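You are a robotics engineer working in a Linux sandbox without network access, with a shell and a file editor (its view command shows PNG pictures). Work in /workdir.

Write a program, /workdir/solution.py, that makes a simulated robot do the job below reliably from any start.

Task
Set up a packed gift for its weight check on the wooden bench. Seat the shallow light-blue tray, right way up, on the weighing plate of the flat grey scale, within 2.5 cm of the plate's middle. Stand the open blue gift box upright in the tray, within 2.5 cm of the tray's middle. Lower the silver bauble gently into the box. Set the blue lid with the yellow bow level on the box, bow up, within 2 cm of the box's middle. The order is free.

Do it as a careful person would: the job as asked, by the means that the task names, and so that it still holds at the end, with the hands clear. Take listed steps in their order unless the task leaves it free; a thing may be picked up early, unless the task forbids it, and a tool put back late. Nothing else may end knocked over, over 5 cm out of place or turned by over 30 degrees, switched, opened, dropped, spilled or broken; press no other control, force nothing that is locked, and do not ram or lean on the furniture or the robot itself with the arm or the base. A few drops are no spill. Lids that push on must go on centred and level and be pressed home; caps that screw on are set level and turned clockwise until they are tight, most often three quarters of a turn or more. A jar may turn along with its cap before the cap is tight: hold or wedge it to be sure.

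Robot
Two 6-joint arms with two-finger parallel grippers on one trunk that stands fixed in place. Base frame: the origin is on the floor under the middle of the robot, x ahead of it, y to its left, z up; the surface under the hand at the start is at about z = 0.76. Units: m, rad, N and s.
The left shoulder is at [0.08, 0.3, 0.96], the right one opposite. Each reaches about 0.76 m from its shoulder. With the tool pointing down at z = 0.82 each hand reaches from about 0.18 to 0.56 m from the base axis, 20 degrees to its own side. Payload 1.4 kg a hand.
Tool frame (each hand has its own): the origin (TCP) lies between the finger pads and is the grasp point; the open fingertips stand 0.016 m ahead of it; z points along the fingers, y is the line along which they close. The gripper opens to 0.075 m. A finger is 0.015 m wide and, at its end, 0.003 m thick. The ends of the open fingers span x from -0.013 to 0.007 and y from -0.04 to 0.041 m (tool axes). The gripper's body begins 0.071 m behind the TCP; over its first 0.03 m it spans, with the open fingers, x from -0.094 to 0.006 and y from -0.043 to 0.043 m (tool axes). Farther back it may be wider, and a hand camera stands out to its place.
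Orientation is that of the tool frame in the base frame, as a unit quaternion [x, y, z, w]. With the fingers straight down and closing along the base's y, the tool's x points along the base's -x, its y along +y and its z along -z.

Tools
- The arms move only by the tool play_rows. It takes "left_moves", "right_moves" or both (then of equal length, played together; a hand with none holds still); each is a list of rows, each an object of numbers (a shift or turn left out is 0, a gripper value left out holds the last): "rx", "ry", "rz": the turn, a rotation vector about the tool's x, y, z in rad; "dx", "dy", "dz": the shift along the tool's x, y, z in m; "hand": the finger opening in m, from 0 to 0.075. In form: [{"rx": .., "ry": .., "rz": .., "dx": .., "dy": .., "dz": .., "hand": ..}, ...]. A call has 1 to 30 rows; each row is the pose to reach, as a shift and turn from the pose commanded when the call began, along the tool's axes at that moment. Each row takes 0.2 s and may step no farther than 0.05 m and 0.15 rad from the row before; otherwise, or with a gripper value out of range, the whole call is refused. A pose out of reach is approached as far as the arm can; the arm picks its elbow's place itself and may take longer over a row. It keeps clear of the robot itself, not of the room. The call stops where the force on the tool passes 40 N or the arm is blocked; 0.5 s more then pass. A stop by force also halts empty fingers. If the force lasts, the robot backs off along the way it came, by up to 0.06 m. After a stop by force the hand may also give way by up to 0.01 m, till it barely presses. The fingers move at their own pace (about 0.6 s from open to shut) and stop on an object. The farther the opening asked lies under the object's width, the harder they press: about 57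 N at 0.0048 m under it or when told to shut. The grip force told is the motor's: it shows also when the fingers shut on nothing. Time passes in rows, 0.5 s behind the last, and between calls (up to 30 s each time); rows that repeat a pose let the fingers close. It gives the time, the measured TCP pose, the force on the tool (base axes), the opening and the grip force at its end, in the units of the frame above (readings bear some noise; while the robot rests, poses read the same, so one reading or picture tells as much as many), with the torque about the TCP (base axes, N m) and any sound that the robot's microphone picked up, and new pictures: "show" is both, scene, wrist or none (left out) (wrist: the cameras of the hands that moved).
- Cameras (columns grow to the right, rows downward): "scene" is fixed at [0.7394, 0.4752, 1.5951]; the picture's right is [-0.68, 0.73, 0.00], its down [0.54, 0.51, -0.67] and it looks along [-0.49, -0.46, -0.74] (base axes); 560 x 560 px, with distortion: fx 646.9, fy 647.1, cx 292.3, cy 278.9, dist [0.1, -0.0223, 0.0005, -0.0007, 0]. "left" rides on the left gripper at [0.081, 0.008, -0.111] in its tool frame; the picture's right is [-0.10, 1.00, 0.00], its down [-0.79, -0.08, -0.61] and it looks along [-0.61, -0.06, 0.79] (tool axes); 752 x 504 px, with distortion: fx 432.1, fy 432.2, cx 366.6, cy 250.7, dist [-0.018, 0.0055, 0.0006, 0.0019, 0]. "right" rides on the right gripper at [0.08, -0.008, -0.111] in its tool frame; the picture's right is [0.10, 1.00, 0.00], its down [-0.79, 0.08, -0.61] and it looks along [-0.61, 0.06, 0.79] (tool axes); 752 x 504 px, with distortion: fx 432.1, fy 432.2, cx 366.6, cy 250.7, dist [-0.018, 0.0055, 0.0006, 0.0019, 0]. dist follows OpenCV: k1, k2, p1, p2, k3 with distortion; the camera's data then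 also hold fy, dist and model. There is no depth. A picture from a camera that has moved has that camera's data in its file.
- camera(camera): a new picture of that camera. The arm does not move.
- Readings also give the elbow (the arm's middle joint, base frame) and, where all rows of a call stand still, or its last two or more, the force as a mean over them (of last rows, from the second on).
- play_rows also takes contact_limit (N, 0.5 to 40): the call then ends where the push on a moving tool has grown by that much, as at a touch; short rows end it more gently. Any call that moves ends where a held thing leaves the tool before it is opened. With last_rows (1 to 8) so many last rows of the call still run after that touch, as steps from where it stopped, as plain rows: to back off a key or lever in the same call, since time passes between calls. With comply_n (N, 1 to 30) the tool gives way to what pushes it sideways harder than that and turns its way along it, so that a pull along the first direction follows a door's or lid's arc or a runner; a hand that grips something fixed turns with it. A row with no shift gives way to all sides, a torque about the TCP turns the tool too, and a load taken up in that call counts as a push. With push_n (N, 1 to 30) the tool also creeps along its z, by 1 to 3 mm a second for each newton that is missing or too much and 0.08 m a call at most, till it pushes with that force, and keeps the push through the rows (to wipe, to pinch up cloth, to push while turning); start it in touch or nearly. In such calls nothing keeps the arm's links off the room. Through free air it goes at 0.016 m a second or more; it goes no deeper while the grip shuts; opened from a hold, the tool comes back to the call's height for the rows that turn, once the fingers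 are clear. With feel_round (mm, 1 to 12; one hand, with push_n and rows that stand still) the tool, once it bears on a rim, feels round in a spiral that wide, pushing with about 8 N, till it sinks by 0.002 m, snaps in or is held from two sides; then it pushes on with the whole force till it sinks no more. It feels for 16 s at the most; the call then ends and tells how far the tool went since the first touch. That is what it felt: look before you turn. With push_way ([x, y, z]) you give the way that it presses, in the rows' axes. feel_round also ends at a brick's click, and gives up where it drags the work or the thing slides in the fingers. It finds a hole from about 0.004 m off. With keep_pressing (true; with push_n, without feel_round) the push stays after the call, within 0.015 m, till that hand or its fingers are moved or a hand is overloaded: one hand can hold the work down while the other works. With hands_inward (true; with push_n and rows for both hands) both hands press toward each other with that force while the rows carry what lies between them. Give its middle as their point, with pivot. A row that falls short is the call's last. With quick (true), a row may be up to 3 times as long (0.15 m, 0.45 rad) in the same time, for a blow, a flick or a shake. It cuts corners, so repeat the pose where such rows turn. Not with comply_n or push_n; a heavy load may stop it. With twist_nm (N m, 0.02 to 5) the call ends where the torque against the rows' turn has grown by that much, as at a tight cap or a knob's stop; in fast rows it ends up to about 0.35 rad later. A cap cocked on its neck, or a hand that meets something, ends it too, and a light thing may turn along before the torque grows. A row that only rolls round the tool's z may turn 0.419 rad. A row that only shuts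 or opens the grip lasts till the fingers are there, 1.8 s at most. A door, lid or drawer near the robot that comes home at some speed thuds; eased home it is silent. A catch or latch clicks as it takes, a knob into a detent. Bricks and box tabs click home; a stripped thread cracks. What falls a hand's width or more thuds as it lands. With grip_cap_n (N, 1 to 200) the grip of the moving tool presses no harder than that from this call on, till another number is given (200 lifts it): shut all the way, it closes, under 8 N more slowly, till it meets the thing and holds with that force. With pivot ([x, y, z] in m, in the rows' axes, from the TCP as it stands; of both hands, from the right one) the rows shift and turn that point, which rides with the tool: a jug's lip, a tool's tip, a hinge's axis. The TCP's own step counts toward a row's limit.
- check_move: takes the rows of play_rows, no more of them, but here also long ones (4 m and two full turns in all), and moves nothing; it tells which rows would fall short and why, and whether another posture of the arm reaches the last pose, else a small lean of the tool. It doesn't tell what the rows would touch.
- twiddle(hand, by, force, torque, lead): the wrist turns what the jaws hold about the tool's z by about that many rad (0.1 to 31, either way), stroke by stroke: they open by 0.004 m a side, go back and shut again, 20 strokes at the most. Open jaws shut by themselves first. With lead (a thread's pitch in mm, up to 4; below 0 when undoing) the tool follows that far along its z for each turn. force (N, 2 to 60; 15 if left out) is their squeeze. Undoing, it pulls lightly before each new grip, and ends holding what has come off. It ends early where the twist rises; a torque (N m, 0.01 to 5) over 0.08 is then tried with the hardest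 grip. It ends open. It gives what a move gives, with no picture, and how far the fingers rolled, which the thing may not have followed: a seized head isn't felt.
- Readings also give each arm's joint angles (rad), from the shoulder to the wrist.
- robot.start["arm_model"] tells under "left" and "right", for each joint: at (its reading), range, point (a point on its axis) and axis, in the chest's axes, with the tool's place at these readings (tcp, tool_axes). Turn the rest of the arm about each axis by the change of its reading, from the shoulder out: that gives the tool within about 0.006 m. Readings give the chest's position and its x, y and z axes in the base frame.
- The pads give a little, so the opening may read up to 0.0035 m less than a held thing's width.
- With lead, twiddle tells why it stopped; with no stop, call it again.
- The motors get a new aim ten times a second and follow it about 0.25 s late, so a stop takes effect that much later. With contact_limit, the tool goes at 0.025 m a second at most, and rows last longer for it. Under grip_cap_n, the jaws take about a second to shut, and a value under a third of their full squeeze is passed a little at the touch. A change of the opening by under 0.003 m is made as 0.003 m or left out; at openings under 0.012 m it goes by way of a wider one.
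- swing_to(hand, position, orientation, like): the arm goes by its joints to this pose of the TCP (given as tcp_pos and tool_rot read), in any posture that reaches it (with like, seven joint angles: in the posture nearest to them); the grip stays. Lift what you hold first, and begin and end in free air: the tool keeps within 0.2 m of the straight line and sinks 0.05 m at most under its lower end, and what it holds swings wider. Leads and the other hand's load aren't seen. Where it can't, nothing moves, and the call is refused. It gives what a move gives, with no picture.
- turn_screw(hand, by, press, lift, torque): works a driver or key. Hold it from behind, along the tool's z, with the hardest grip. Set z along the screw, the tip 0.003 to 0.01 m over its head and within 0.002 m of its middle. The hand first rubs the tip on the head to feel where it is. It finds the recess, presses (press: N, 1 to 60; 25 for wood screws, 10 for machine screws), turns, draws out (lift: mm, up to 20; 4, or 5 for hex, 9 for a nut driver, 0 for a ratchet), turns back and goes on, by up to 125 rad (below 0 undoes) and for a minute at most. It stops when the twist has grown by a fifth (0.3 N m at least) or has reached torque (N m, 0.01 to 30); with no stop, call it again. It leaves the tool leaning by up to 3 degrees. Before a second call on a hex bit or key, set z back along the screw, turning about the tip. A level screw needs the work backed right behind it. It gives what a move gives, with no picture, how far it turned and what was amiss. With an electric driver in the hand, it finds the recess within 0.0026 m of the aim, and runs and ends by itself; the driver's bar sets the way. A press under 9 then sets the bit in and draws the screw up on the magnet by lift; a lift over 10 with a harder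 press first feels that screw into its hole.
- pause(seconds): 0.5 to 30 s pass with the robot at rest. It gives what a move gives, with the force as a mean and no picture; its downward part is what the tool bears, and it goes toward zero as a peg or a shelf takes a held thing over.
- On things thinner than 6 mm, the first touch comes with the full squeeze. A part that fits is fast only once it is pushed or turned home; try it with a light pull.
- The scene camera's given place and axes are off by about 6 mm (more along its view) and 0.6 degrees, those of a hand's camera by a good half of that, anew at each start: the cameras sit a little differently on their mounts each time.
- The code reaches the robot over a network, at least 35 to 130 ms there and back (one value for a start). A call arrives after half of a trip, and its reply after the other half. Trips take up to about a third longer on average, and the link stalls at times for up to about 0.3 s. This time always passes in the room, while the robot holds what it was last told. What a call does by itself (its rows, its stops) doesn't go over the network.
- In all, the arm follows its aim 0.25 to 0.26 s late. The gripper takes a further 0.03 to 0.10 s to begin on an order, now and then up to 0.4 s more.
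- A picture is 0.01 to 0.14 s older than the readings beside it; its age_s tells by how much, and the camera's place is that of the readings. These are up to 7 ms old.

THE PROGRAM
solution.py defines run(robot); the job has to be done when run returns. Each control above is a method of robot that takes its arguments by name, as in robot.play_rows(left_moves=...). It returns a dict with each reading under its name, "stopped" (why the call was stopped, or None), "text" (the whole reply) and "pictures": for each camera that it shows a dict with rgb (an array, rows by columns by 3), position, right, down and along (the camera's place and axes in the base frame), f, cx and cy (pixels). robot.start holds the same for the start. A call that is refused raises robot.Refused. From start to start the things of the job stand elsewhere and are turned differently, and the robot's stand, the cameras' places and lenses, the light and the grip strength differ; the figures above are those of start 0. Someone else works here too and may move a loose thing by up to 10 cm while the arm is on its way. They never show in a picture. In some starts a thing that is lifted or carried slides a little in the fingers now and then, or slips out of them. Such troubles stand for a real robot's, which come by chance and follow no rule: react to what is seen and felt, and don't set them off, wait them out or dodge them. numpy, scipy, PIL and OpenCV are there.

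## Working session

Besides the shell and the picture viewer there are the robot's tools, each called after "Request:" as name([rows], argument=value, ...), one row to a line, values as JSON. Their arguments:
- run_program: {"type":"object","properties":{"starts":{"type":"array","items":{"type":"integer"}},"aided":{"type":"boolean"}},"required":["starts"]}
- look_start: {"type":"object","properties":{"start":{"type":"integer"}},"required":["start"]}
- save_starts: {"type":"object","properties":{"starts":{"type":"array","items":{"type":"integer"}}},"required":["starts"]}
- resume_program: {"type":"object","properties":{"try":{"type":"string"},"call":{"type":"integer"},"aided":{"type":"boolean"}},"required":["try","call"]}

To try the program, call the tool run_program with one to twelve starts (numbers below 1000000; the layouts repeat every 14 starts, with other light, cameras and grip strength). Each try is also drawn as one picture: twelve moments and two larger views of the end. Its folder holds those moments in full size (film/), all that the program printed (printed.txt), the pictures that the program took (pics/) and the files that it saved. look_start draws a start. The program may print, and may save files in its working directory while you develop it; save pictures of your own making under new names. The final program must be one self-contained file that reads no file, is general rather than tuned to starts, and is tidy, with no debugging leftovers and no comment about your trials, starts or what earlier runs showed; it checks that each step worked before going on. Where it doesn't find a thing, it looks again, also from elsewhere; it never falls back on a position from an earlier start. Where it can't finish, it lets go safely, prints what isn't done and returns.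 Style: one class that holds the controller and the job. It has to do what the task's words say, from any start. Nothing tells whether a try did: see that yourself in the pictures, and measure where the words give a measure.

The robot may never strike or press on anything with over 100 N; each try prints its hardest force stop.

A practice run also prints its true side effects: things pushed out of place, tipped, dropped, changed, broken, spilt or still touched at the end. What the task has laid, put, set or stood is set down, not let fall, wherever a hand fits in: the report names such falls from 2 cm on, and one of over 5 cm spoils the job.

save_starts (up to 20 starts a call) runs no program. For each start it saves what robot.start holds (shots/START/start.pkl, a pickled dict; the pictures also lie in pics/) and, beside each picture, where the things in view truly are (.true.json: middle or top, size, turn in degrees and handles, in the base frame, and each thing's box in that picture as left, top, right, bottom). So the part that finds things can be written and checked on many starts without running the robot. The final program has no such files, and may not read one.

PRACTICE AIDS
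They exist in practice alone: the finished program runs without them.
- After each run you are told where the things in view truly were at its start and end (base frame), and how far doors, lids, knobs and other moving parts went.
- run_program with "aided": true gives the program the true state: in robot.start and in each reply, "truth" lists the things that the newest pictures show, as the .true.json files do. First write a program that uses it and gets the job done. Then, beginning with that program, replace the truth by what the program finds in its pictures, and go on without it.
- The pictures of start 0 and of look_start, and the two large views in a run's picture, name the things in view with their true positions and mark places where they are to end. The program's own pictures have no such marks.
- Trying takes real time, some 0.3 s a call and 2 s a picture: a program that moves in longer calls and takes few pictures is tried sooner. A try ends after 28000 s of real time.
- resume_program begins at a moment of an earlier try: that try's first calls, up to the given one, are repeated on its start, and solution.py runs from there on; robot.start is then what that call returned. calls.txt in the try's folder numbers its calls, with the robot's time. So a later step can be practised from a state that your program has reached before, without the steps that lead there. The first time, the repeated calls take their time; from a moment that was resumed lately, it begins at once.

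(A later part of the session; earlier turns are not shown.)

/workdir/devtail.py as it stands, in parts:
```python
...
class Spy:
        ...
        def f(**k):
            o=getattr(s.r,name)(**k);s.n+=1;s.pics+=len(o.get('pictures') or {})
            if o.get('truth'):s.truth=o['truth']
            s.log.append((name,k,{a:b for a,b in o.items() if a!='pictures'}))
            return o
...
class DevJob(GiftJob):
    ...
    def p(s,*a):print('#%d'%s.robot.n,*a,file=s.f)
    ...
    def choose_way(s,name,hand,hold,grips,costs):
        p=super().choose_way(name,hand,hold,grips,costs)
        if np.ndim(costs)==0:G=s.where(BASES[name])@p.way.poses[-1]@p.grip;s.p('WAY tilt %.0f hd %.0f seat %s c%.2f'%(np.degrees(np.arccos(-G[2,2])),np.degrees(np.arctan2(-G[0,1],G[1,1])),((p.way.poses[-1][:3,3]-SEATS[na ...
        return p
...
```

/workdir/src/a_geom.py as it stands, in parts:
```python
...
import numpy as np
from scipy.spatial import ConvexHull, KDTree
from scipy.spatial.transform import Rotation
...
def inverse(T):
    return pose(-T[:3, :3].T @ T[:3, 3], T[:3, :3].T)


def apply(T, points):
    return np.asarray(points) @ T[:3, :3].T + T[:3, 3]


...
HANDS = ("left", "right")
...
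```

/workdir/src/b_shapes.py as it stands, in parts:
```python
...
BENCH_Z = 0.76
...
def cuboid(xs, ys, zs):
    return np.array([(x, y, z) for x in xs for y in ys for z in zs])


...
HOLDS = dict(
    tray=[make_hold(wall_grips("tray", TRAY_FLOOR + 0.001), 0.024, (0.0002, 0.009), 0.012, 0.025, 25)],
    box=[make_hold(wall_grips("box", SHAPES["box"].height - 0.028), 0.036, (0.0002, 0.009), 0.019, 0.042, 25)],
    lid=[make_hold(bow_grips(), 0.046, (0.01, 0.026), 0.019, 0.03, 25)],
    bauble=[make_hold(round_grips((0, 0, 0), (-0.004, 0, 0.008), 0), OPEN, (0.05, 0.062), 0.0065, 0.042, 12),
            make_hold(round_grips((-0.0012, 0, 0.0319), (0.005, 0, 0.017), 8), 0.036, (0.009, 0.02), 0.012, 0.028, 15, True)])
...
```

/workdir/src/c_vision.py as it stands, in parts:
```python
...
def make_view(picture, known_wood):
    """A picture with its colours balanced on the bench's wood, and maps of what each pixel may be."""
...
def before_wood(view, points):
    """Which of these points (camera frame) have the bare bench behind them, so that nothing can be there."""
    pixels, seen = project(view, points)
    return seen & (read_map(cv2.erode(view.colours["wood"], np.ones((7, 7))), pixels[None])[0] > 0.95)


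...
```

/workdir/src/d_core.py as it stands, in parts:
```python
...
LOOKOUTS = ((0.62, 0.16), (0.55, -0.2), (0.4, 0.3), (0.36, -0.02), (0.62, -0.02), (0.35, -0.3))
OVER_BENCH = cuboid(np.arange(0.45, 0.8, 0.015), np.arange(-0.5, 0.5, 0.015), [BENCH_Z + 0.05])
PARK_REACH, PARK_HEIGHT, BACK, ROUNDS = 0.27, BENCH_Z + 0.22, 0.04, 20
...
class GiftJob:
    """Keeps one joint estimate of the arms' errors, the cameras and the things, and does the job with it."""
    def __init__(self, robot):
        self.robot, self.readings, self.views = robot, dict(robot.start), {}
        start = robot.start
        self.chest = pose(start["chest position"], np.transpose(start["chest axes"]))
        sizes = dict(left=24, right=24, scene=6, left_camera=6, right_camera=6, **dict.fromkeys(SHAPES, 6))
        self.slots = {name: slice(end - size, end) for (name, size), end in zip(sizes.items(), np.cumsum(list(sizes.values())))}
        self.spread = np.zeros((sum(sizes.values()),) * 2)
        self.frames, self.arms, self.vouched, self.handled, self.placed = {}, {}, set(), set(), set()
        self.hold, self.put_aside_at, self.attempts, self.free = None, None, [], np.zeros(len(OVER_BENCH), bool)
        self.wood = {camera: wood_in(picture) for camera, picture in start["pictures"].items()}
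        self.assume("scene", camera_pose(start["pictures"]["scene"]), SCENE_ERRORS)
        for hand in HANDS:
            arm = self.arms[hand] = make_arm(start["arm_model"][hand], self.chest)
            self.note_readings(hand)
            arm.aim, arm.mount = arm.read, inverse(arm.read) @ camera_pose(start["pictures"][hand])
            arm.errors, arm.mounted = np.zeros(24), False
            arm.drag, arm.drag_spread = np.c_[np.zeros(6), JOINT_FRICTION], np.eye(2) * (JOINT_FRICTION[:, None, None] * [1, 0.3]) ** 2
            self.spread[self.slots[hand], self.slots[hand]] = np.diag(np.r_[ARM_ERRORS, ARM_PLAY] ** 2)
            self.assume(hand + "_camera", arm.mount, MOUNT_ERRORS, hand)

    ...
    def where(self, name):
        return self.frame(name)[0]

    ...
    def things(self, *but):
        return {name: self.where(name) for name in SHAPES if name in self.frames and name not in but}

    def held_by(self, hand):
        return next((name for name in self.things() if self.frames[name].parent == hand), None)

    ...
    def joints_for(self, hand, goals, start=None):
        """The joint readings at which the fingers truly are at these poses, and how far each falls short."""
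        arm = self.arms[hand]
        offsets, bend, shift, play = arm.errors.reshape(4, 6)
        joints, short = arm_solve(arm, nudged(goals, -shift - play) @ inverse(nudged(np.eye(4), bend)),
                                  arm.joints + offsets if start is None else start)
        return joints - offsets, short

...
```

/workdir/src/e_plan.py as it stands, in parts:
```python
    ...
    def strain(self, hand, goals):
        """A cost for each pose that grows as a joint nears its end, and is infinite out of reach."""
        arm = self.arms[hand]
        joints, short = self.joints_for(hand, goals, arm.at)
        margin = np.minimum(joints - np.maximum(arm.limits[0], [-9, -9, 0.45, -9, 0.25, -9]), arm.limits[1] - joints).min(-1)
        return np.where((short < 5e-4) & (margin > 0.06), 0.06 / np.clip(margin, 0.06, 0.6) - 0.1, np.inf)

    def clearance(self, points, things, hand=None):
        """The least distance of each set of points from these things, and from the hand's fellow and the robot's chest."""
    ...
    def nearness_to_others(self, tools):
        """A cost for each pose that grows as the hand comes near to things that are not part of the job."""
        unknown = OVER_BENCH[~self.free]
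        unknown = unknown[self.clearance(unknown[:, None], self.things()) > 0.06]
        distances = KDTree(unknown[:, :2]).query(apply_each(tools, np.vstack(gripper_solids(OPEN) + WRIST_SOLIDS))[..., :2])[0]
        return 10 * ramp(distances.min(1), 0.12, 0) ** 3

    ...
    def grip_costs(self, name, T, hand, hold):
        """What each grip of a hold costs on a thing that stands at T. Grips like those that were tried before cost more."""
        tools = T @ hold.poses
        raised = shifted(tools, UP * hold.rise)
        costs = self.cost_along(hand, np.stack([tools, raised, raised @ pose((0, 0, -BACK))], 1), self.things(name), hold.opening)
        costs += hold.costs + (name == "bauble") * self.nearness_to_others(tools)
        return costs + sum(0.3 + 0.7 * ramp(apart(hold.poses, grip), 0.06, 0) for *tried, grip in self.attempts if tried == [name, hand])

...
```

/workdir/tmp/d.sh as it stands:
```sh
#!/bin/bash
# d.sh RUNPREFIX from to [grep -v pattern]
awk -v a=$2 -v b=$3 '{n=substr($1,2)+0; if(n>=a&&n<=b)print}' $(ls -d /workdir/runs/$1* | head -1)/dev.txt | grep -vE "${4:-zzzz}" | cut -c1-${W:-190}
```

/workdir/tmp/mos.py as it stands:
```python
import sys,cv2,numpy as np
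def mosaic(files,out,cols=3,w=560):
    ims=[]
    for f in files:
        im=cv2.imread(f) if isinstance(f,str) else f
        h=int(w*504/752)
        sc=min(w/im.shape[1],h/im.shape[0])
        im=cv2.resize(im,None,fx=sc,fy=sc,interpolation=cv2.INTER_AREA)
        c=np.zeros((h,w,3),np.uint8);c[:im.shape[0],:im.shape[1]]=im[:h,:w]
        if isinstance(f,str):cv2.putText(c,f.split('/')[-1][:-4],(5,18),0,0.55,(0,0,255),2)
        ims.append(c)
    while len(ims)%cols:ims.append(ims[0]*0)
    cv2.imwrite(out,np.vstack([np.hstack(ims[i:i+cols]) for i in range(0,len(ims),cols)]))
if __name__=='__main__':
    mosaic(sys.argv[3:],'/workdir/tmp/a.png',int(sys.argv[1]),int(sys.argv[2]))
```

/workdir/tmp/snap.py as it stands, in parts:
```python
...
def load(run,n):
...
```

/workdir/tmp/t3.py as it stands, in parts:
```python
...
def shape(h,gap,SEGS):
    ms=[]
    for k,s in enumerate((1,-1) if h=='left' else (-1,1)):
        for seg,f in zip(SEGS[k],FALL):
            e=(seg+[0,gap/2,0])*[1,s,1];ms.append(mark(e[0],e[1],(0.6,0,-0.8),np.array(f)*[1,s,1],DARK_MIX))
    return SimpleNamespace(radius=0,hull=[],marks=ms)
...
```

```bash
cd /workdir; W=200 tmp/d.sh 032_start101 120 175; ls runs/032_start101 | head -5; cat runs/032_start101/printed.txt; cat shots/3/pics/000_scene.true.json | head -c 2500
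```

```text
#120 fingers right 0.0215 {} -> 0.0216 0.1 
#121 glide right 42 to [584. -82. 910.] top 910 err [ 2.9  1.   6.5  0.7 -1.1 -0.1] F [-0.8, -0.6, -1.3] gap 0.0216
#122 look scene pic 60  (lid:10/0/1.00/0.93) (tray:18/0/0.69/0.91) box:33/0/0.77/0.96/s0 scale:37/0/0.97/0.79/s2 bauble:28/0/0.78/0.92/s1
#123 look left pic 61  lid:69/2/0.97/0.85/s1 (tray:9/0/1.00/0.91) box:101/0/0.96/0.99/s2 scale:80/0/0.73/0.64/s3 bauble:27/0/0.75/0.51/s1
#123 SURVEY
#124 glide left 271 to [270. 270. 980.] top 980 err [ 1.1  0.4 -0.9 -0.4  0.  -0.3] F [-2.5, -1.2, -2.6] gap 0.075
#126 glide right 377 to [ 270. -270.  980.] top 980 err [ 1.5  0.5 -1.1  0.1 -0.  -0.5] F [-1.2, 1.1, -1.9] gap 0.0747
#127 look scene pic 62  lid:43/0/0.99/0.98/s0 (tray:18/0/0.69/0.91) box:43/0/0.81/0.96/s2 scale:39/0/0.97/0.75/s2 bauble:29/0/0.81/0.93/s0
#128 look left pic 63  lid:116/0/0.99/0.95/s0 (tray:15/0/0.88/0.91) (box:16/0/1.00/0.97) scale:28/0/1.00/0.35/s3 bauble:42/1/0.91/0.66/s2
#129 look right pic 64  lid:102/0/0.96/0.91/s2 tray:25/0/1.00/0.91/s2 box:27/0/1.00/0.98/s4 (scale:23/0/1.00/0.04)
#129 placed {'tray', 'box'} tray [ 1.3 -9.6  0.1] 0.0 box [ 0.8  1.3 -0.3] 0.0
#129 PLAN bauble left tilt 29>49 hd -21>-0 at [-9.  0.] seat [  0. -24.   8.] c13.61
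#129 PICK bauble left [621.9 175.8 794.8]
#131 glide left 361 to [604. 183. 872.] top 980 err [ 0.2 -0.5  4.1  0.1 -0.2  0.5] F [-8.0, 1.0, -0.1] gap 0.075
#132 look scene pic 65  (lid:10/0/0.71/0.60) box:32/0/0.82/0.93/s2 (scale:13/0/0.93/0.91) (bauble:15/0/0.56/0.89)
#133 look left pic 66  tray:64/0/0.98/0.90/s1 box:46/1/0.98/0.97/s1 scale:55/0/1.00/0.64/s13 bauble:95/5/0.79/0.57/s1
#134 glide left 44 to [622. 176. 837.] top 877 err [ 0.1 -8.2  8.7 -0.6 -1.  -1.1] F [-6.3, 1.3, 2.3] gap 0.0748
#140 settle 7 calls miss 1.7 [ 1.4  3.   0.2 -0.3  0.2  0.3]
#141 look scene pic 67  (lid:15/0/0.94/0.84) (tray:4/0/0.31/0.70) box:30/0/0.75/0.92/s1 (scale:13/0/0.93/0.65) (bauble:7/0/0.39/0.43)
#142 look left pic 68  box:20/0/0.95/0.95/s9 scale:42/0/0.93/0.65/s11 bauble:99/5/0.82/0.60/s2
#149 settle 7 calls miss 1.1 [-0.5  1.8  1.3  0.2  0.2  0.4]
#150 look scene pic 69  (lid:14/0/0.93/0.66) box:30/0/0.75/0.92/s2 (scale:13/0/0.93/0.63) (bauble:8/1/0.47/0.20)
#151 look left pic 70  box:22/0/0.96/0.86/s5 scale:40/0/0.83/0.77/s10 bauble:101/5/0.84/0.63/s0
#152 glide left 41 to [622. 176. 795.] top 836 err [-0.9  8.9 -8.5  0.6  0.7  1. ] F [-5.6, -0.2, 1.1] gap 0.075
#158 settle 7 calls miss 1.4 [ 1.5 -0.8 -0.2 -0.2 -1.   0.1]
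#159 look scene pic 71  (lid:18/0/0.78/0.91) box:35/0/0.78/0.94/s2 (scale:18/0/0.95/0.67)
#160 look left pic 72  scale:28/0/1.00/0.40/s9 bauble:111/1/0.93/0.65/s2
#162 settle 2 calls miss 0.7 [-0.2 -0.6 -0.  -0.2 -0.6 -0.2]
#163 look scene pic 73  (lid:18/0/0.78/0.91) box:35/0/0.78/0.94/s1 (scale:18/0/0.95/0.66)
#164 look left pic 74  scale:27/0/1.00/0.40/s1 bauble:106/2/0.88/0.57/s4
#166 settle 2 calls miss 1.0 [ 0.3 -0.6 -1.1  0.1 -1.  -0. ]
#167 look scene pic 75  (lid:18/0/0.82/0.91) (tray:4/0/0.31/0.70) box:33/0/0.75/0.94/s1 (scale:19/0/1.00/0.67)
#168 look left pic 76  scale:29/0/1.00/0.40/s1 bauble:111/1/0.93/0.64/s2
#169 fingers left 0.0 {'grip_cap_n': 7} -> 0.0589 11.6 
#170 fingers left 0.0 {'grip_cap_n': 12} -> 0.0589 11.5 
#171 glide left 20 to [620. 176. 816.] top 816 err [-1.7  1.4 -3.4  0.4  0.4  0.1] F [-0.4, 0.0, -1.0] gap 0.0589
#172 look scene pic 77  (lid:16/0/0.94/0.89) box:26/0/0.70/0.90/s1 (scale:17/0/1.00/0.65) (bauble:5/2/0.36/0.40)
#173 look left pic 78  tray:50/1/0.98/0.88/s1 box:29/1/0.97/0.94/s7 (scale:42/0/1.00/0.40) bauble:72/3/0.81/0.65/s1
#173    in hand [-0.5  0.3  0.1 -0.2  1.5  0.1]
#173 WAY tilt 45 hd -0 seat [  0. -16.   8.] c8.89
#175 glide left 239 to [578. -21. 921.] top 934 err [-2.7  2.2 -3.8  1.   0.4  0.1] F [-1.7, 3.0, -0.2] gap 0.0589
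calls.txt
dev.txt
film
film.png
log.pkl
Trouble: the left arm did not finish its move (stopped in row 11 (left hand): the held thing left the tool; the commanded pose is now the measured one).
The gift is packed and stands on the scale.
{"time_s": 0.0, "things": [{"name": "weighing tray", "centre": [0.329, 0.24, 0.766], "size": [0.17, 0.14, 0.012], "yaw": -90.0, "tilt": 0, "foot_top_z": [0.76, 0.772], "box": [262, 193, 382, 264]}, {"name": "parcel scale pan", "top": [0.608, -0.02, 0.778], "size": [0.146, 0.14], "yaw": -90.0}, {"name": "gift box", "centre": [0.453, -0.264, 0.808], "size": [0.131, 0.131, 0.097], "yaw": 80.0, "tilt": 0, "foot_top_z": [0.76, 0.857], "box": [51, 331, 214, 505]}, {"name": "weighing tray floor", "top": [0.329, 0.24, 0.762], "size": [0.164, 0.134], "yaw": -90.0}, {"name": "round bauble", "centre": [0.63, 0.174, 0.797], "size": [0.06, 0.06, 0.075], "yaw": 3.0, "tilt": 0, "foot_top_z": [0.76, 0.835], "box": [434, 279, 478, 324]}, {"name": "gift box", "top": [0.453, -0.264, 0.764], "size": [0.124, 0.124], "yaw": 80.0}, {"name": "box lid", "centre": [0.38, -0.012, 0.786], "size": [0.139, 0.139, 0.052], "yaw": -82.0, "tilt": 0, "foot_top_z": [0.76, 0.812], "box": [178, 258, 306, 352]}, {"name": "tall glitter penguin", "centre": [0.632, 0.351, 0.942], "size": [0.242, 0.149, 0.364], "yaw": -98.0, "tilt": 0, "foot_top_z": [0.76, 1.124], "box": [448, 31, 588, 294]}, {"name": "stock card", "centre": [0.575, -0.45, 0.76], "size": [0.127, 0.076, 0.001], "yaw": -87.0, "tilt": 0, "foot_top_z": [0.76, 0.761], "box": [65, 555, 104, 575]}, {"name": "parcel scale tare button", "centre": [0.504, -0.075, 0.779], "handles": [[0.504, -0.075, 0.781]], "moves": "slides", "axis": [0.0, 0.0, -1.0], "now": -0.0, "shut_open": [0.0, 0.002], "box": [269, 354, 283, 364]}, {"name":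 "ink pad", "centre": [0.7, -0.38, 0.768], "size": [0.11, 0.144, 0.016], "yaw": -90.0, "tilt": 0, "foot_top_z": [0.76, 0.776], "box": [183, 561, 208, 572]}, {"name": "small glitter penguin", "centre": [0.391, 0.63, 0.886], "size": [0.15, 0.131, 0.252], "yaw": -90.0, "tilt": 0, "foot_top_z": [0.76, 1.012], "box": [430, 39, 505, 179]}, {"name": "parcel scale", "centre": [0.59, -0.02, 0.769], "size": [0.17, 0.22, 0.018], "yaw": -90.0, "tilt": 0, "foot_top_z": [0.76, 0.778], "box": [254, 307, 455, 453]}, {"name": "rubber stamp", "centre": [0.72, -0.495, 0.799], "size": [0.062, 0.032, 0.078], "yaw": 0.0, "tilt": 0, "foot_top_z": [0.76, 0.838], "handles": [[0.72, -0.495, 0.821]]}]}
```

```bash
cd /workdir; ls runs/032_start101/pics | sed -n 60,72p; python3 - <<'E'
import cv2,glob,numpy as np
d='runs/032_start101/pics/'
fs=sorted(glob.glob(d+'*scene.png'))
sel=[f for f in fs if any(f.split('/')[-1].startswith('%03d'%n) for n in (127,132,141,159))]
print(sel, fs[-30:-20])
E
```

```text
066_scene.png
067_left.json
067_left.png
072_scene.json
072_scene.png
073_left.json
073_left.png
077_scene.json
077_scene.png
078_left.json
078_left.png
079_right.json
079_right.png
['runs/032_start101/pics/127_scene.png'] ['runs/032_start101/pics/110_scene.png', 'runs/032_start101/pics/116_scene.png', 'runs/032_start101/pics/122_scene.png', 'runs/032_start101/pics/127_scene.png', 'runs/032_start101/pics/134_scene.png', 'runs/032_start101/pics/139_scene.png', 'runs/032_start101/pics/145_scene.png', 'runs/032_start101/pics/151_scene.png', 'runs/032_start101/pics/161_scene.png', 'runs/032_start101/pics/171_scene.png']
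```

View /workdir/tmp/a.png

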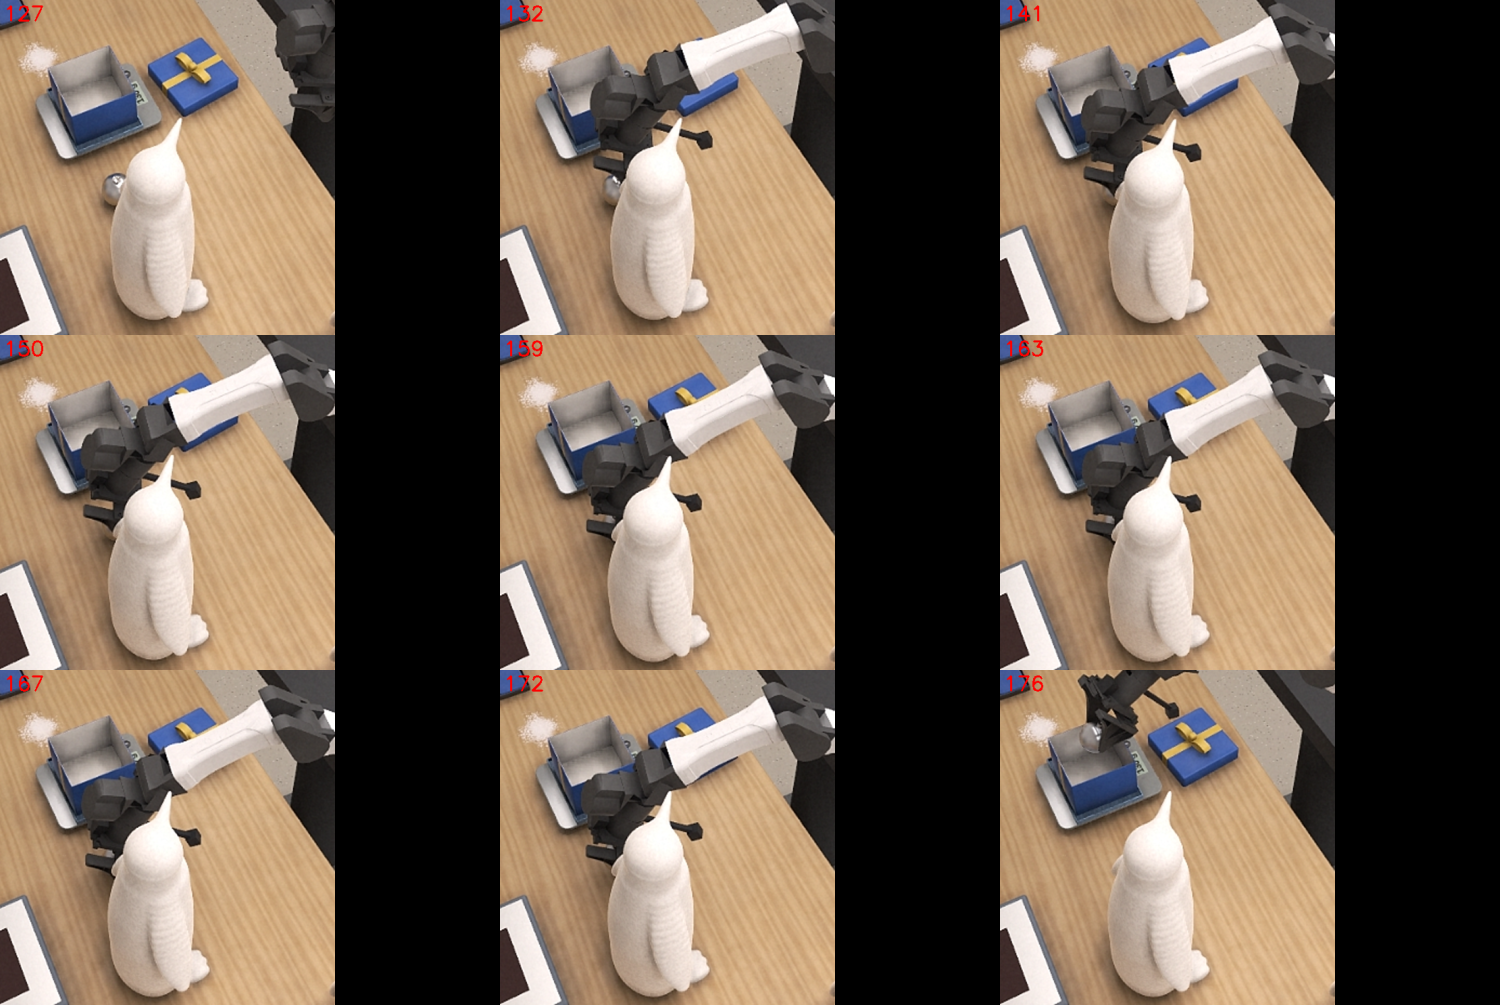

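```bash
cd /workdir; python3 - <<'E'
import json
for i in range(14):
    t={x['name']:x for x in json.load(open(f'shots/{i}/pics/000_scene.true.json'))['things'] if 'centre' in x}
    b=t.get('round bauble');p=t.get('tall glitter penguin');s=t['parcel scale']
    print(i,b and b['centre'],p and p['centre'],s['centre'], b and p and [round(b['centre'][k]-p['centre'][k],3) for k in (0,1)])
E
cat tmp/off.py; OMP_NUM_THREADS=1 python3 tmp/t13.py
```

```text
0 [0.589, 0.16, 0.797] [0.582, 0.401, 0.942] [0.54, 0.03, 0.769] [0.007, -0.241]
1 [0.612, 0.198, 0.797] [0.632, 0.401, 0.942] [0.59, 0.03, 0.769] [-0.02, -0.203]
2 [0.571, 0.139, 0.797] [0.582, 0.351, 0.942] [0.54, -0.02, 0.769] [-0.011, -0.212]
3 [0.63, 0.174, 0.797] [0.632, 0.351, 0.942] [0.59, -0.02, 0.769] [-0.002, -0.177]
4 [0.711, 0.164, 0.797] [0.682, 0.351, 0.942] [0.64, -0.02, 0.769] [0.029, -0.187]
5 [0.661, 0.183, 0.797] [0.682, 0.401, 0.942] [0.64, 0.03, 0.769] [-0.021, -0.218]
6 [0.527, 0.162, 0.797] [0.632, 0.401, 0.942] [0.59, 0.03, 0.769] [-0.105, -0.239]
7 [0.696, 0.167, 0.797] [0.632, 0.401, 0.942] [0.59, 0.03, 0.769] [0.064, -0.234]
8 [0.611, 0.193, 0.797] [0.582, 0.401, 0.942] [0.54, 0.03, 0.769] [0.029, -0.208]
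9 [0.7, 0.204, 0.797] [0.682, 0.401, 0.942] [0.64, 0.03, 0.769] [0.018, -0.197]
10 [0.709, 0.174, 0.797] [0.682, 0.351, 0.942] [0.64, -0.02, 0.769] [0.027, -0.177]
11 [0.598, 0.136, 0.797] [0.582, 0.351, 0.942] [0.54, -0.02, 0.769] [0.016, -0.215]
12 [0.612, 0.155, 0.797] [0.582, 0.351, 0.942] [0.54, -0.02, 0.769] [0.03, -0.196]
13 [0.709, 0.199, 0.797] [0.632, 0.401, 0.942] [0.59, 0.03, 0.769] [0.077, -0.202]
import time,sys,pickle,json,numpy as np,cv2,glob
sys.path.insert(0,'/workdir/tmp')
from mos import mosaic
np.set_printoptions(precision=2,suppress=True,linewidth=200)
exec(compile(''.join(open(f).read() for f in sorted(glob.glob('/workdir/src/*.py'))),'all','exec'))
NAMES={'weighing tray':'tray','gift box':'box','box lid':'lid','parcel scale':'scale','round bauble':'bauble'}
def truth_poses(truth):
    out={}
    for t in truth:
        if t['name'] in NAMES and 'centre' in t:
            n=NAMES[t['name']];c=t['centre']
            out[n]=flat_pose(c[0],c[1],t['foot_top_z'][0]+(0.03 if n=='bauble' else 0),np.radians(t['yaw']))
    return out
def start_truth(i):
    return truth_poses(sum((json.load(open(f'/workdir/shots/{j}/pics/000_{c}.true.json'))['things'] for c in('scene','left','right') for j in range(i%14,60,14)),[]))
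def start_job(i):
    s=pickle.load(open(f'/workdir/shots/{i}/start.pkl','rb'));j=GiftJob(SimpleNamespace(start=s))
    for c in ('scene','left','right'):j.take(c,s['pictures'][c])
    for n in ('scale','box','tray','lid','bauble'):j.seek(n)
    return j
def wire(im,view,pts,sc,col):
    if pts[:,2].min()>0.01:
        cv2.polylines(im,[cv2.convexHull(((project(view,pts)[0]+0.5)*sc).astype(np.int32))],True,col,1,cv2.LINE_AA)
0 28.6 tray l t9>9 hd -90>-90 el 0.82 c0.46|box r t29>29 hd 10>-0 el 1.02 c0.54|bauble l t33>33 hd -33>0 seat [0 0 0] room 8/7 el 1.13 c6.93|lid l t37>37 hd -75>6 el 1.01 c0.95|
1 15.8 tray l t29>29 hd -0>-0 el 0.99 c0.53|box r t37>37 hd -9>-0 el 0.85 c0.80|bauble l t33>37 hd -4>-0 seat [8 0 0] room 39/7 el 0.84 c5.75|lid r t53>53 hd 56>6 el 1.09 c1.07|
2 35.8 tray l t25>25 hd -0>-0 el 1.06 c0.44|box r t25>25 hd 16>-0 el 1.05 c0.47|bauble l t21>33 hd 3>-0 seat [0 0 0] room 30/7 el 0.88 c5.03|lid r t37>37 hd 85>6 el 1.14 c0.83|
3 15.9 tray l t37>37 hd -90>-90 el 0.78 c1.10|box r t33>33 hd -10>0 el 0.94 c0.64|bauble l t49>45 hd 23>0 seat [24  0  0] room 32/6 el 0.65 c10.00|lid r t45>45 hd 104>6 el 1.07 c1.05|
4 10.9 tray l t41>41 hd -0>-0 el 0.78 c0.93|box r t45>45 hd 19>-0 el 0.99 c0.85|cap l t57>53 hd 25>-20 seat [8 0 0] room 24/14 el 0.75 c12.83|bauble l t49>61 hd 5>0 seat [24  0 36] room 44/7 el 0.75 c26.04|lid r t53>53 hd 3>6 el 0.98 c1.07|
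5 16.7 tray l t37>37 hd -0>-0 el 0.61 c1.43|box r t49>49 hd -10>0 el 0.93 c0.93|cap l t61>57 hd 15>0 seat [24  0  0] room 25/20 el 0.92 c10.26|bauble l t37>49 hd -5>0 seat [16  0 16] room 25/6 el 0.68 c14.42|lid l t53>53 hd -1>6 el 0.81 c1.47|
6 25.0 tray l t29>29 hd -0>-0 el 0.83 c0.85|box r t37>37 hd 22>-0 el 0.92 c0.75|bauble l t21>41 hd -60>-0 seat [16  0  0] room 21/7 el 0.87 c4.63|lid l t45>45 hd 18>6 el 0.91 c2.95|
7 17.2 tray l t29>29 hd -0>-0 el 0.99 c0.58|box r t37>37 hd -7>-0 el 0.92 c0.72|bauble l t45>41 hd -21>0 seat [16  0  0] room 15/7 el 0.87 c6.21|none lid|
8 27.4 tray l t9>9 hd -90>-90 el 0.82 c0.38|box r t29>29 hd -12>-0 el 0.96 c0.57|bauble l t29>29 hd 5>-0 seat [0 0 0] room 32/7 el 1.05 c4.81|lid l t37>37 hd -87>6 el 1.07 c0.91|
9 17.1 tray l t41>41 hd -0>-0 el 1.02 c0.73|box r t49>49 hd -22>-0 el 0.90 c0.98|cap l t61>57 hd 22>-0 seat [24  0  0] room 24/20 el 0.94 c11.41|bauble l t49>49 hd 2>-0 seat [16  0 16] room 37/6 el 0.72 c15.49|lid l t53>53 hd 32>6 el 0.85 c1.49|
10 11.4 tray l t41>41 hd -0>-0 el 0.78 c0.91|box r t45>45 hd -16>-0 el 0.99 c0.84|cap l t61>53 hd 24>-20 seat [8 0 0] room 30/14 el 0.82 c13.46|bauble l t49>61 hd 4>0 seat [24  0 36] room 53/7 el 0.75 c27.24|lid r t53>53 hd 73>6 el 0.98 c1.19|
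11 25.9 none tray|box r t33>33 hd 19>-0 el 1.00 c0.63|bauble l t25>33 hd -2>-0 seat [0 0 0] room 27/7 el 0.81 c4.91|none lid|
12 22.2 tray l t21>21 hd -90>-90 el 0.86 c1.26|box r t25>25 hd 5>0 el 1.05 c0.45|bauble l t29>33 hd 7>0 seat [0 0 0] room 42/7 el 0.89 c5.51|lid r t37>37 hd 101>6 el 1.14 c0.88|
13 16.5 tray l t29>29 hd -0>-0 el 0.83 c0.83|box r t41>41 hd -42>-0 el 1.03 c0.81|bauble l t49>41 hd 9>-0 seat [16  0  0] room 31/7 el 0.91 c5.80|lid l t41>41 hd -1>6 el 0.80 c1.67|
```

```bash
cd /workdir; ls runs/032_start101/state*; cat > tmp/t49.py <<'E'
exec(open('/workdir/tmp/off.py').read())
run,N=sys.argv[1:3];name='bauble';hand='left'
s=pickle.load(open('/workdir/shots/0/start.pkl','rb'));j=GiftJob(SimpleNamespace(start=s))
j.frames,j.arms,j.spread,j.readings,j.vouched,j.placed,j.put_aside_at,j.free,j.hold,j.handled=pickle.load(open(f'/workdir/runs/{run}/state{int(N):03d}.pkl','rb'))
F=j.free.reshape(len(np.arange(0.45,0.8,0.015)),-1);ys=np.arange(-0.5,0.5,0.015);B=j.where('bauble')
print(B[:3,3]);print('      '+' '.join('%2d'%round(y*100) for y in ys[ys>0.05]))
for x,r in zip(np.arange(0.45,0.8,0.015),F):print('%.3f'%x,' '.join(' o' if np.hypot(x-B[0,3],y-B[1,3])<0.012 else ' .' if f else ' #' for f,y in zip(r[ys>0.05],ys[ys>0.05])))
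hd=lambda T:np.degrees(np.arctan2(-T[0,1],T[1,1]));tl=lambda T:np.degrees(np.arccos(-T[2,2]))
for hold in HOLDS[name]:
    c=j.grip_costs(name,B,hand,hold);tools=B@hold.poses;n=j.nearness_to_others(tools)
    best={}
    for T,a,b in zip(tools,c,n):
        h=round(hd(T))
        if np.isfinite(a) and (h not in best or a<best[h][0]):best[h]=(a,b,tl(T))
    for h in sorted(best):print(h,'cost %.2f near %.2f tilt %.0f'%best[h])
    i=c.argmin();print('plan',j.choose_way(name,hand,hold,hold.poses[[i]],c[[i]]).cost)
E
python3 tmp/t49.py 032_start101 123
```

```text
runs/032_start101/state000.pkl
runs/032_start101/state021.pkl
runs/032_start101/state061.pkl
runs/032_start101/state123.pkl
runs/032_start101/state194.pkl
runs/032_start101/state244.pkl
[0.63 0.17 0.79]
       6  7  9 10 12 13 15 16 18 19 21 22 24 25 27 28 30 31 33 34 36 37 39 40 42 43 45 46 48 49
0.450  .  .  .  .  .  .  .  .  .  .  .  .  .  .  .  .  .  .  .  .  .  .  .  .  .  .  .  .  .  .
0.465  .  .  .  .  .  .  .  .  .  .  .  .  .  .  .  .  .  .  .  .  .  .  .  .  .  .  .  .  .  .
0.480  #  .  .  .  .  .  .  .  .  .  .  .  .  .  .  .  .  .  .  .  .  .  .  .  .  .  .  .  .  .
0.495  #  #  .  .  .  .  .  .  .  .  .  .  .  .  .  .  .  .  .  .  .  .  .  .  .  .  .  .  .  .
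0.510  #  .  .  #  .  .  .  .  .  .  .  .  .  .  .  .  .  .  .  .  .  .  .  .  .  .  .  .  .  .
0.525  #  #  #  .  .  .  .  .  .  .  .  .  .  .  .  .  .  .  .  .  .  .  .  .  .  .  .  .  .  .
0.540  #  #  #  .  .  .  .  .  .  .  #  .  .  .  .  .  #  #  #  .  .  .  .  .  .  .  .  .  .  .
0.555  #  #  #  .  .  .  .  .  .  .  #  .  .  .  .  .  #  #  #  #  #  .  .  .  #  .  .  .  .  .
0.570  #  #  #  .  .  .  .  .  #  .  .  .  .  .  .  .  #  #  #  #  #  #  .  .  .  .  .  .  .  .
0.585  #  #  #  .  .  .  .  #  #  #  #  .  .  .  .  .  #  #  #  #  #  #  #  #  .  .  .  .  .  .
0.600  #  #  #  .  .  .  .  #  #  #  #  .  .  .  .  #  #  #  #  #  #  #  #  #  #  .  .  .  .  .
0.615  #  #  #  .  .  .  .  #  #  #  #  .  .  .  .  #  #  #  #  #  #  #  #  #  #  .  .  .  .  .
0.630  #  #  #  .  .  .  .  #  o  #  .  .  .  .  .  #  #  #  #  #  #  #  #  #  #  #  .  .  .  .
0.645  #  #  #  .  .  .  .  .  #  .  .  .  .  .  .  #  #  #  #  #  #  #  #  #  #  #  .  .  .  .
0.660  .  .  .  .  .  .  .  .  .  .  .  .  .  .  .  #  #  #  #  #  #  #  #  #  #  #  .  .  .  .
0.675  .  .  .  .  .  .  .  .  .  .  .  .  .  .  .  .  #  #  #  #  #  #  #  #  #  .  .  .  #  #
0.690  .  .  .  .  .  .  .  .  .  .  .  .  .  .  .  .  .  .  .  #  #  #  #  .  .  #  .  .  #  #
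0.705  .  .  .  .  .  .  .  .  .  .  .  .  .  .  .  .  .  .  .  .  .  .  .  .  .  .  #  .  #  #
0.720  .  .  .  .  .  .  .  .  .  .  .  .  .  .  .  .  .  .  .  .  .  .  .  .  .  .  #  .  #  #
0.735  .  .  .  .  .  .  .  .  .  .  .  .  .  .  .  .  .  .  .  .  .  .  .  .  .  #  #  #  .  #
0.750  .  .  .  .  .  .  .  .  .  .  .  .  .  .  .  .  .  .  .  .  .  .  .  .  .  #  #  #  .  .
0.765  .  .  .  .  .  .  .  .  .  .  .  .  .  .  .  .  .  .  .  .  .  .  .  .  #  #  #  #  .  .
0.780  .  .  .  .  .  .  .  .  .  .  .  .  .  .  .  .  .  .  .  .  .  .  .  .  #  #  #  #  #  .
0.795  .  .  .  .  .  .  .  .  .  .  .  .  .  .  .  .  .  .  .  .  .  .  .  #  #  #  #  #  #  .
-71 cost 10.89 near 9.59 tilt 49
-61 cost 10.41 near 9.55 tilt 45
-51 cost 9.51 near 8.66 tilt 49
-41 cost 9.12 near 8.38 tilt 33
-31 cost 6.58 near 5.93 tilt 33
-21 cost 4.76 near 3.98 tilt 29
-11 cost 5.84 near 5.23 tilt 33
-1 cost 8.49 near 7.86 tilt 33
9 cost 7.49 near 6.50 tilt 29
19 cost 7.41 near 6.72 tilt 37
29 cost 7.77 near 6.98 tilt 37
39 cost 7.27 near 5.74 tilt 41
plan inf
-71 cost 18.99 near 9.75 tilt 53
-61 cost 18.20 near 9.29 tilt 45
-51 cost 17.41 near 8.63 tilt 45
-41 cost 17.08 near 8.06 tilt 33
-31 cost 14.52 near 5.77 tilt 33
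-21 cost 12.84 near 4.15 tilt 33
-11 cost 13.79 near 5.12 tilt 33
-1 cost 16.28 near 7.58 tilt 33
9 cost 16.13 near 7.37 tilt 33
19 cost 15.47 near 6.75 tilt 41
29 cost 15.88 near 6.90 tilt 37
39 cost 15.12 near 5.84 tilt 57
plan inf
```

```bash
cd /workdir; cp -r src tmp/src_bak8; python3 - <<'E'
import re
p='src/e_plan.py';s=open(p).read()
s=s.replace("""        unknown = OVER_BENCH[~self.free]
        unknown = unknown[self.clearance(unknown[:, None], self.things()) > 0.06]
""","""        unknown = OVER_BENCH[binary_opening(~self.free, np.ones((3, 3)))]
        unknown = unknown[self.clearance(unknown[:, None], self.things()) > 0.06]
""")
s=s.replace("""        \"\"\"A cost for each pose that grows as a joint nears its end, and is infinite out of reach.\"\"\"
        arm = self.arms[hand]
        joints, short = self.joints_for(hand, goals, arm.at)
        margin = np.minimum(joints - np.maximum(arm.limits[0], [-9, -9, 0.45, -9, 0.25, -9]), arm.limits[1] - joints).min(-1)
""","""        \"\"\"A cost for each pose that grows as a joint nears its end, and is infinite out of reach.

        Some reach is kept in reserve until the hand has taken hold, since a thing may hang otherwise than planned.\"\"\"
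        arm, elbow = self.arms[hand], 0.28 if self.held_by(hand) else 0.45
        joints, short = self.joints_for(hand, goals, arm.at)
        margin = np.minimum(joints - np.maximum(arm.limits[0], [-9, -9, elbow, -9, 0.25, -9]), arm.limits[1] - joints).min(-1)
""")
open(p,'w').write(s)
p='src/a_geom.py';s=open(p).read()
s=s.replace("from scipy.spatial import ConvexHull","from scipy.ndimage import binary_opening\nfrom scipy.spatial import ConvexHull")
open(p,'w').write(s)
p='src/d_core.py';s=open(p).read()
s=s.replace("OVER_BENCH = cuboid(np.arange(0.45, 0.8, 0.015), np.arange(-0.5, 0.5, 0.015), [BENCH_Z + 0.05])",
"OVER_BENCH = np.array([[(x, y, BENCH_Z + 0.05) for y in np.arange(-0.5, 0.5, 0.015)] for x in np.arange(0.45, 0.8, 0.015)])")
s=s.replace("np.zeros(len(OVER_BENCH), bool)","np.zeros(OVER_BENCH.shape[:2], bool)")
open(p,'w').write(s)
E
grep -n "before_wood" -A3 src/c_vision.py | head; grep -n "def read_map" -A3 src/c_vision.py
sed -i "s/^F=j.free.reshape.*-1);ys/j.free=j.free.reshape(OVER_BENCH.shape[:2]);F=j.free;ys/" tmp/t49.py; python3 tmp/t49.py 032_start101 123 | tail -27
```

```text
76:def before_wood(view, points):
77-    """Which of these points (camera frame) have the bare bench behind them, so that nothing can be there."""
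78-    pixels, seen = project(view, points)
79-    return seen & (read_map(cv2.erode(view.colours["wood"], np.ones((7, 7))), pixels[None])[0] > 0.95)
71:def read_map(image, pixels):
72-    flat = np.clip(pixels, -10, 4000).reshape(-1, pixels.shape[-2], 2).astype(np.float32)
73-    return cv2.remap(image, flat, None, cv2.INTER_LINEAR, borderMode=cv2.BORDER_REPLICATE).reshape(pixels.shape[:-1])
74-
0.795  .  .  .  .  .  .  .  .  .  .  .  .  .  .  .  .  .  .  .  .  .  .  .  #  #  #  #  #  #  .
-71 cost 10.89 near 9.59 tilt 49
-61 cost 10.41 near 9.55 tilt 45
-51 cost 9.49 near 8.63 tilt 49
-41 cost 7.63 near 6.95 tilt 37
-31 cost 4.88 near 3.91 tilt 29
-21 cost 4.45 near 3.67 tilt 29
-11 cost 3.81 near 3.20 tilt 33
-1 cost 3.01 near 2.37 tilt 37
9 cost 3.31 near 2.52 tilt 45
19 cost 3.24 near 2.38 tilt 49
29 cost 3.24 near 2.12 tilt 49
39 cost 4.16 near 2.63 tilt 41
plan inf
-71 cost 18.99 near 9.75 tilt 53
-61 cost 18.20 near 9.29 tilt 45
-51 cost 17.41 near 8.63 tilt 45
-41 cost 15.69 near 6.96 tilt 37
-31 cost 12.91 near 4.15 tilt 33
-21 cost 12.45 near 3.76 tilt 33
-11 cost 11.83 near 3.19 tilt 37
-1 cost 11.03 near 2.38 tilt 37
9 cost 11.14 near 2.07 tilt 61
19 cost 10.67 near 1.60 tilt 61
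29 cost 10.12 near 1.05 tilt 61
39 cost 10.17 near 0.89 tilt 57
plan inf
```

```bash
cd /workdir; cat > tmp/t50.py <<'E'
exec(open('/workdir/tmp/snap.py').read().split("if __name__")[0])
run,N=sys.argv[1],int(sys.argv[2]);d=sorted(glob.glob(f'/workdir/runs/{run}*'))[0]
xs,ys,zs=np.arange(0.45,0.8,0.015),np.arange(-0.5,0.5,0.015),BENCH_Z+np.array([0.05,0.08,0.11,0.14,0.17])
G=np.array([[[(x,y,z) for y in ys] for x in xs] for z in zs]);free=np.zeros(G.shape[:3],bool)
for f in sorted(glob.glob(d+'/snap[0-9][0-9][0-9].pkl')):
    n=int(f[-7:-4])
    if n>N:break
    camera,pic,state=pickle.load(open(f,'rb'));pic['rgb']=cv2.imdecode(pic['rgb'],1)
    if n<4:j=load(run,n)[0]
    j.frames,j.arms,j.spread,j.readings=pickle.loads(state)
    v=make_view(pic,j.wood[camera]);v.camera=camera+'_camera'*(camera in HANDS)
    free|=before_wood(v,apply(inverse(j.where(v.camera)),G))
B=j.where('bauble');pickle.dump(free,open('/workdir/tmp/free.pkl','wb'))
for z,F in zip(zs,free):
  print('%.3f'%z,' '.join('%2d'%round(y*100) for y in ys[(ys>0.1)&(ys<0.4)]))
  for x,r in list(zip(xs,F))[2:19]:print('%.3f'%x,' '.join(' o' if np.hypot(x-B[0,3],y-B[1,3])<0.012 else ' .' if f else ' #' for f,y in zip(r,ys) if 0.1<y<0.4))
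E
python3 tmp/t50.py 032_start101 129
```

```text
Traceback (most recent call last):
  File "/workdir/tmp/t50.py", line 10, in <module>
    j.frames,j.arms,j.spread,j.readings=pickle.loads(state)
    ^
NameError: name 'j' is not defined
```

```bash
cd /workdir; ls runs/032_start101/snap* | head -8; sed -i 's/    if n<4:j=load(run,n)\[0\]/    if "j" not in globals():j=load(run,n)[0]/' tmp/t50.py; python3 tmp/t50.py 032_start101 129
```

```text
runs/032_start101/snap000left.pkl
runs/032_start101/snap000right.pkl
runs/032_start101/snap000scene.pkl
runs/032_start101/snap004.pkl
runs/032_start101/snap005.pkl
runs/032_start101/snap006.pkl
runs/032_start101/snap009.pkl
runs/032_start101/snap010.pkl
0.810 10 12 13 15 16 18 19 21 22 24 25 27 28 30 31 33 34 36 37 39
0.480  .  .  .  .  .  .  .  .  .  .  .  .  .  .  .  .  .  .  .  .
0.495  #  .  .  .  .  .  .  .  .  .  .  .  .  .  .  .  .  .  .  .
0.510  #  .  .  .  .  .  .  .  .  .  .  .  .  .  .  .  .  .  .  .
0.525  .  .  .  .  .  .  .  .  .  .  .  .  .  .  .  .  .  .  .  .
0.540  .  .  .  .  .  .  .  #  .  .  .  .  .  #  #  #  .  .  .  .
0.555  .  .  .  .  .  .  .  #  #  .  .  .  .  #  #  #  #  .  .  .
0.570  .  .  .  .  .  #  #  .  .  .  .  .  .  #  #  #  #  #  #  .
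0.585  .  .  .  .  #  #  #  #  .  .  .  .  #  #  #  #  #  #  #  #
0.600  .  .  .  .  #  #  #  #  .  .  .  .  #  #  #  #  #  #  #  #
0.615  .  .  .  .  #  #  #  #  .  .  .  .  #  #  #  #  #  #  #  #
0.630  .  .  .  .  #  o  #  #  .  .  .  .  #  #  #  #  #  #  #  #
0.645  .  .  .  .  .  #  #  .  .  .  .  .  #  #  #  #  #  #  #  #
0.660  .  .  .  .  .  #  .  .  .  .  .  .  #  #  #  #  #  #  #  #
0.675  .  .  .  .  .  .  .  .  .  .  .  .  #  #  #  #  #  #  #  #
0.690  .  .  .  .  .  .  .  .  .  .  .  .  .  #  #  #  #  #  #  #
0.705  .  .  .  .  .  .  .  .  .  .  .  .  .  .  .  .  #  #  #  #
0.720  .  .  .  .  .  .  .  .  .  .  .  .  .  .  .  .  .  .  .  .
0.840 10 12 13 15 16 18 19 21 22 24 25 27 28 30 31 33 34 36 37 39
0.480  .  .  .  .  .  .  .  .  .  .  .  .  .  .  .  .  .  .  .  .
0.495  .  .  #  .  .  .  .  .  .  .  .  .  .  .  .  .  .  .  .  .
0.510  #  #  .  .  .  .  .  .  .  .  .  .  .  .  .  .  .  .  .  .
0.525  #  #  .  .  .  .  #  #  .  .  .  .  .  .  .  .  .  .  .  .
0.540  #  #  .  .  .  .  #  #  #  .  .  .  .  #  #  .  .  .  .  .
0.555  #  #  .  .  .  #  #  #  #  .  .  .  .  #  #  #  #  #  .  .
0.570  #  #  .  .  .  #  #  #  .  .  .  .  .  #  #  #  #  #  #  .
0.585  #  .  .  .  .  .  #  #  .  .  .  .  #  #  #  #  #  #  #  #
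0.600  .  .  .  .  .  .  #  .  .  .  .  .  #  #  #  #  #  #  #  #
0.615  .  .  .  .  .  .  .  .  .  .  .  .  #  #  #  #  #  #  #  #
0.630  .  .  .  .  .  o  .  .  .  .  .  .  #  #  #  #  #  #  #  #
0.645  .  .  .  .  .  .  .  .  #  #  #  #  #  #  #  #  #  #  #  #
0.660  .  .  .  .  .  .  .  #  #  #  #  #  #  #  #  #  #  #  #  #
0.675  .  .  .  .  .  .  .  .  .  .  .  #  #  #  #  #  #  #  #  #
0.690  .  .  .  .  .  .  .  .  .  .  .  .  .  #  #  #  #  #  #  #
0.705  .  .  .  .  .  .  .  .  .  .  .  .  .  .  .  .  #  #  #  #
0.720  .  .  .  .  .  .  .  .  .  .  .  .  .  .  .  .  .  .  .  .
0.870 10 12 13 15 16 18 19 21 22 24 25 27 28 30 31 33 34 36 37 39
0.480  #  #  #  .  .  .  .  .  .  .  .  .  .  .  .  .  .  .  .  .
0.495  #  .  .  .  .  .  .  .  .  .  .  .  .  .  .  .  .  .  .  .
0.510  #  #  .  .  .  .  .  .  .  .  .  .  .  .  .  .  .  .  .  .
0.525  #  #  #  .  .  .  .  #  #  .  .  .  .  .  .  .  .  .  .  .
0.540  .  .  .  .  .  .  .  #  .  .  .  .  .  #  #  .  .  .  .  .
0.555  .  .  .  .  .  .  .  .  .  .  .  .  .  #  #  #  #  #  .  .
0.570  .  .  .  .  .  .  .  .  .  .  .  .  #  #  #  #  #  #  #  #
0.585  .  .  .  .  .  .  .  .  .  #  #  #  #  #  #  #  #  #  #  #
0.600  .  .  .  .  .  .  .  .  #  #  #  #  #  #  #  #  #  #  #  #
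0.615  .  .  .  .  .  .  .  .  #  #  #  #  #  #  #  #  #  #  #  #
0.630  .  .  .  .  .  o  .  .  #  #  #  #  #  #  #  #  #  #  #  #
0.645  .  .  .  .  .  .  .  .  #  #  #  #  #  #  #  #  #  #  #  #
0.660  .  .  .  .  .  .  .  .  #  #  #  #  #  #  #  #  #  #  #  #
0.675  #  .  .  .  .  .  .  .  .  .  .  .  #  #  #  #  #  #  #  #
0.690  #  .  .  .  .  .  .  .  .  .  .  .  .  .  #  #  #  #  #  #
0.705  #  #  .  .  .  .  .  .  .  .  .  .  .  .  .  .  .  #  #  #
0.720  .  .  .  .  .  .  .  .  .  .  .  .  .  .  .  .  .  .  .  .
0.900 10 12 13 15 16 18 19 21 22 24 25 27 28 30 31 33 34 36 37 39
0.480  .  .  .  .  .  .  .  .  .  .  .  .  .  .  .  .  .  .  .  .
0.495  .  .  .  .  .  .  .  .  .  .  .  .  .  .  .  .  .  .  .  .
0.510  .  .  .  .  .  .  .  .  .  .  .  .  .  .  .  .  .  .  .  .
0.525  .  .  .  .  .  .  .  .  .  #  #  .  .  .  .  .  .  .  .  .
0.540  #  #  .  .  .  .  .  .  .  #  #  #  #  #  #  .  .  .  .  .
0.555  #  .  .  .  .  .  .  .  .  #  #  #  #  #  #  #  #  .  .  .
0.570  #  #  .  .  .  .  .  .  .  #  #  #  #  #  #  #  #  #  #  #
0.585  #  #  .  .  .  .  .  .  .  #  #  #  #  #  #  #  #  #  #  #
0.600  #  #  .  .  .  .  .  #  #  #  #  #  #  #  #  #  #  #  #  #
0.615  #  #  .  .  #  .  .  #  #  #  #  #  #  #  #  #  #  #  #  #
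0.630  #  #  #  .  .  o  .  #  #  #  #  #  #  #  #  #  #  #  #  #
0.645  #  #  #  .  .  .  .  #  #  #  #  #  #  #  #  #  #  #  #  #
0.660  #  #  .  .  .  .  .  .  #  #  #  #  #  #  #  #  #  #  #  #
0.675  #  #  #  #  #  .  .  .  .  .  .  #  #  #  #  #  #  #  #  #
0.690  #  #  #  #  .  .  .  .  .  .  .  .  .  .  #  #  #  #  #  #
0.705  #  #  #  #  .  .  .  .  .  .  .  .  .  .  .  .  .  #  #  #
0.720  #  #  #  .  .  .  .  .  .  .  .  .  .  .  .  .  .  .  .  .
0.930 10 12 13 15 16 18 19 21 22 24 25 27 28 30 31 33 34 36 37 39
0.480  .  #  #  #  .  .  .  .  .  .  .  .  .  .  .  .  .  .  .  .
0.495  .  #  #  #  .  .  .  .  .  .  .  .  .  .  .  .  .  .  .  .
0.510  #  .  #  #  .  .  .  .  .  .  .  .  .  .  .  .  .  .  .  .
0.525  #  #  #  #  .  .  .  #  #  .  .  .  .  .  .  .  .  .  .  .
0.540  .  #  #  #  .  .  #  #  .  #  #  #  #  #  #  .  .  .  .  .
0.555  #  #  #  #  #  .  .  #  .  #  #  #  #  #  #  #  #  .  .  .
0.570  #  #  #  #  .  .  .  #  #  #  #  #  #  #  #  #  #  #  #  #
0.585  #  #  #  #  #  #  .  #  #  #  #  #  #  #  #  #  #  #  #  #
0.600  #  #  #  #  #  #  .  #  #  #  #  #  #  #  #  #  #  #  #  #
0.615  #  #  #  #  #  #  .  .  #  #  #  #  #  #  #  #  #  #  #  #
0.630  #  #  #  #  #  o  .  .  .  #  #  #  #  #  #  #  #  #  #  #
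0.645  #  #  #  #  #  #  .  .  #  #  #  #  #  #  #  #  #  #  #  #
0.660  #  #  #  #  #  #  .  .  #  #  #  #  #  #  #  #  #  #  #  #
0.675  #  #  #  #  #  #  .  .  .  #  #  .  #  #  #  #  #  #  #  #
0.690  #  #  #  #  #  #  .  .  .  .  .  .  .  .  .  #  #  #  #  #
0.705  #  #  #  #  #  #  .  .  .  .  .  .  .  .  .  .  .  #  #  #
0.720  #  #  #  #  #  .  .  .  .  .  .  .  .  .  .  .  .  .  .  .
```

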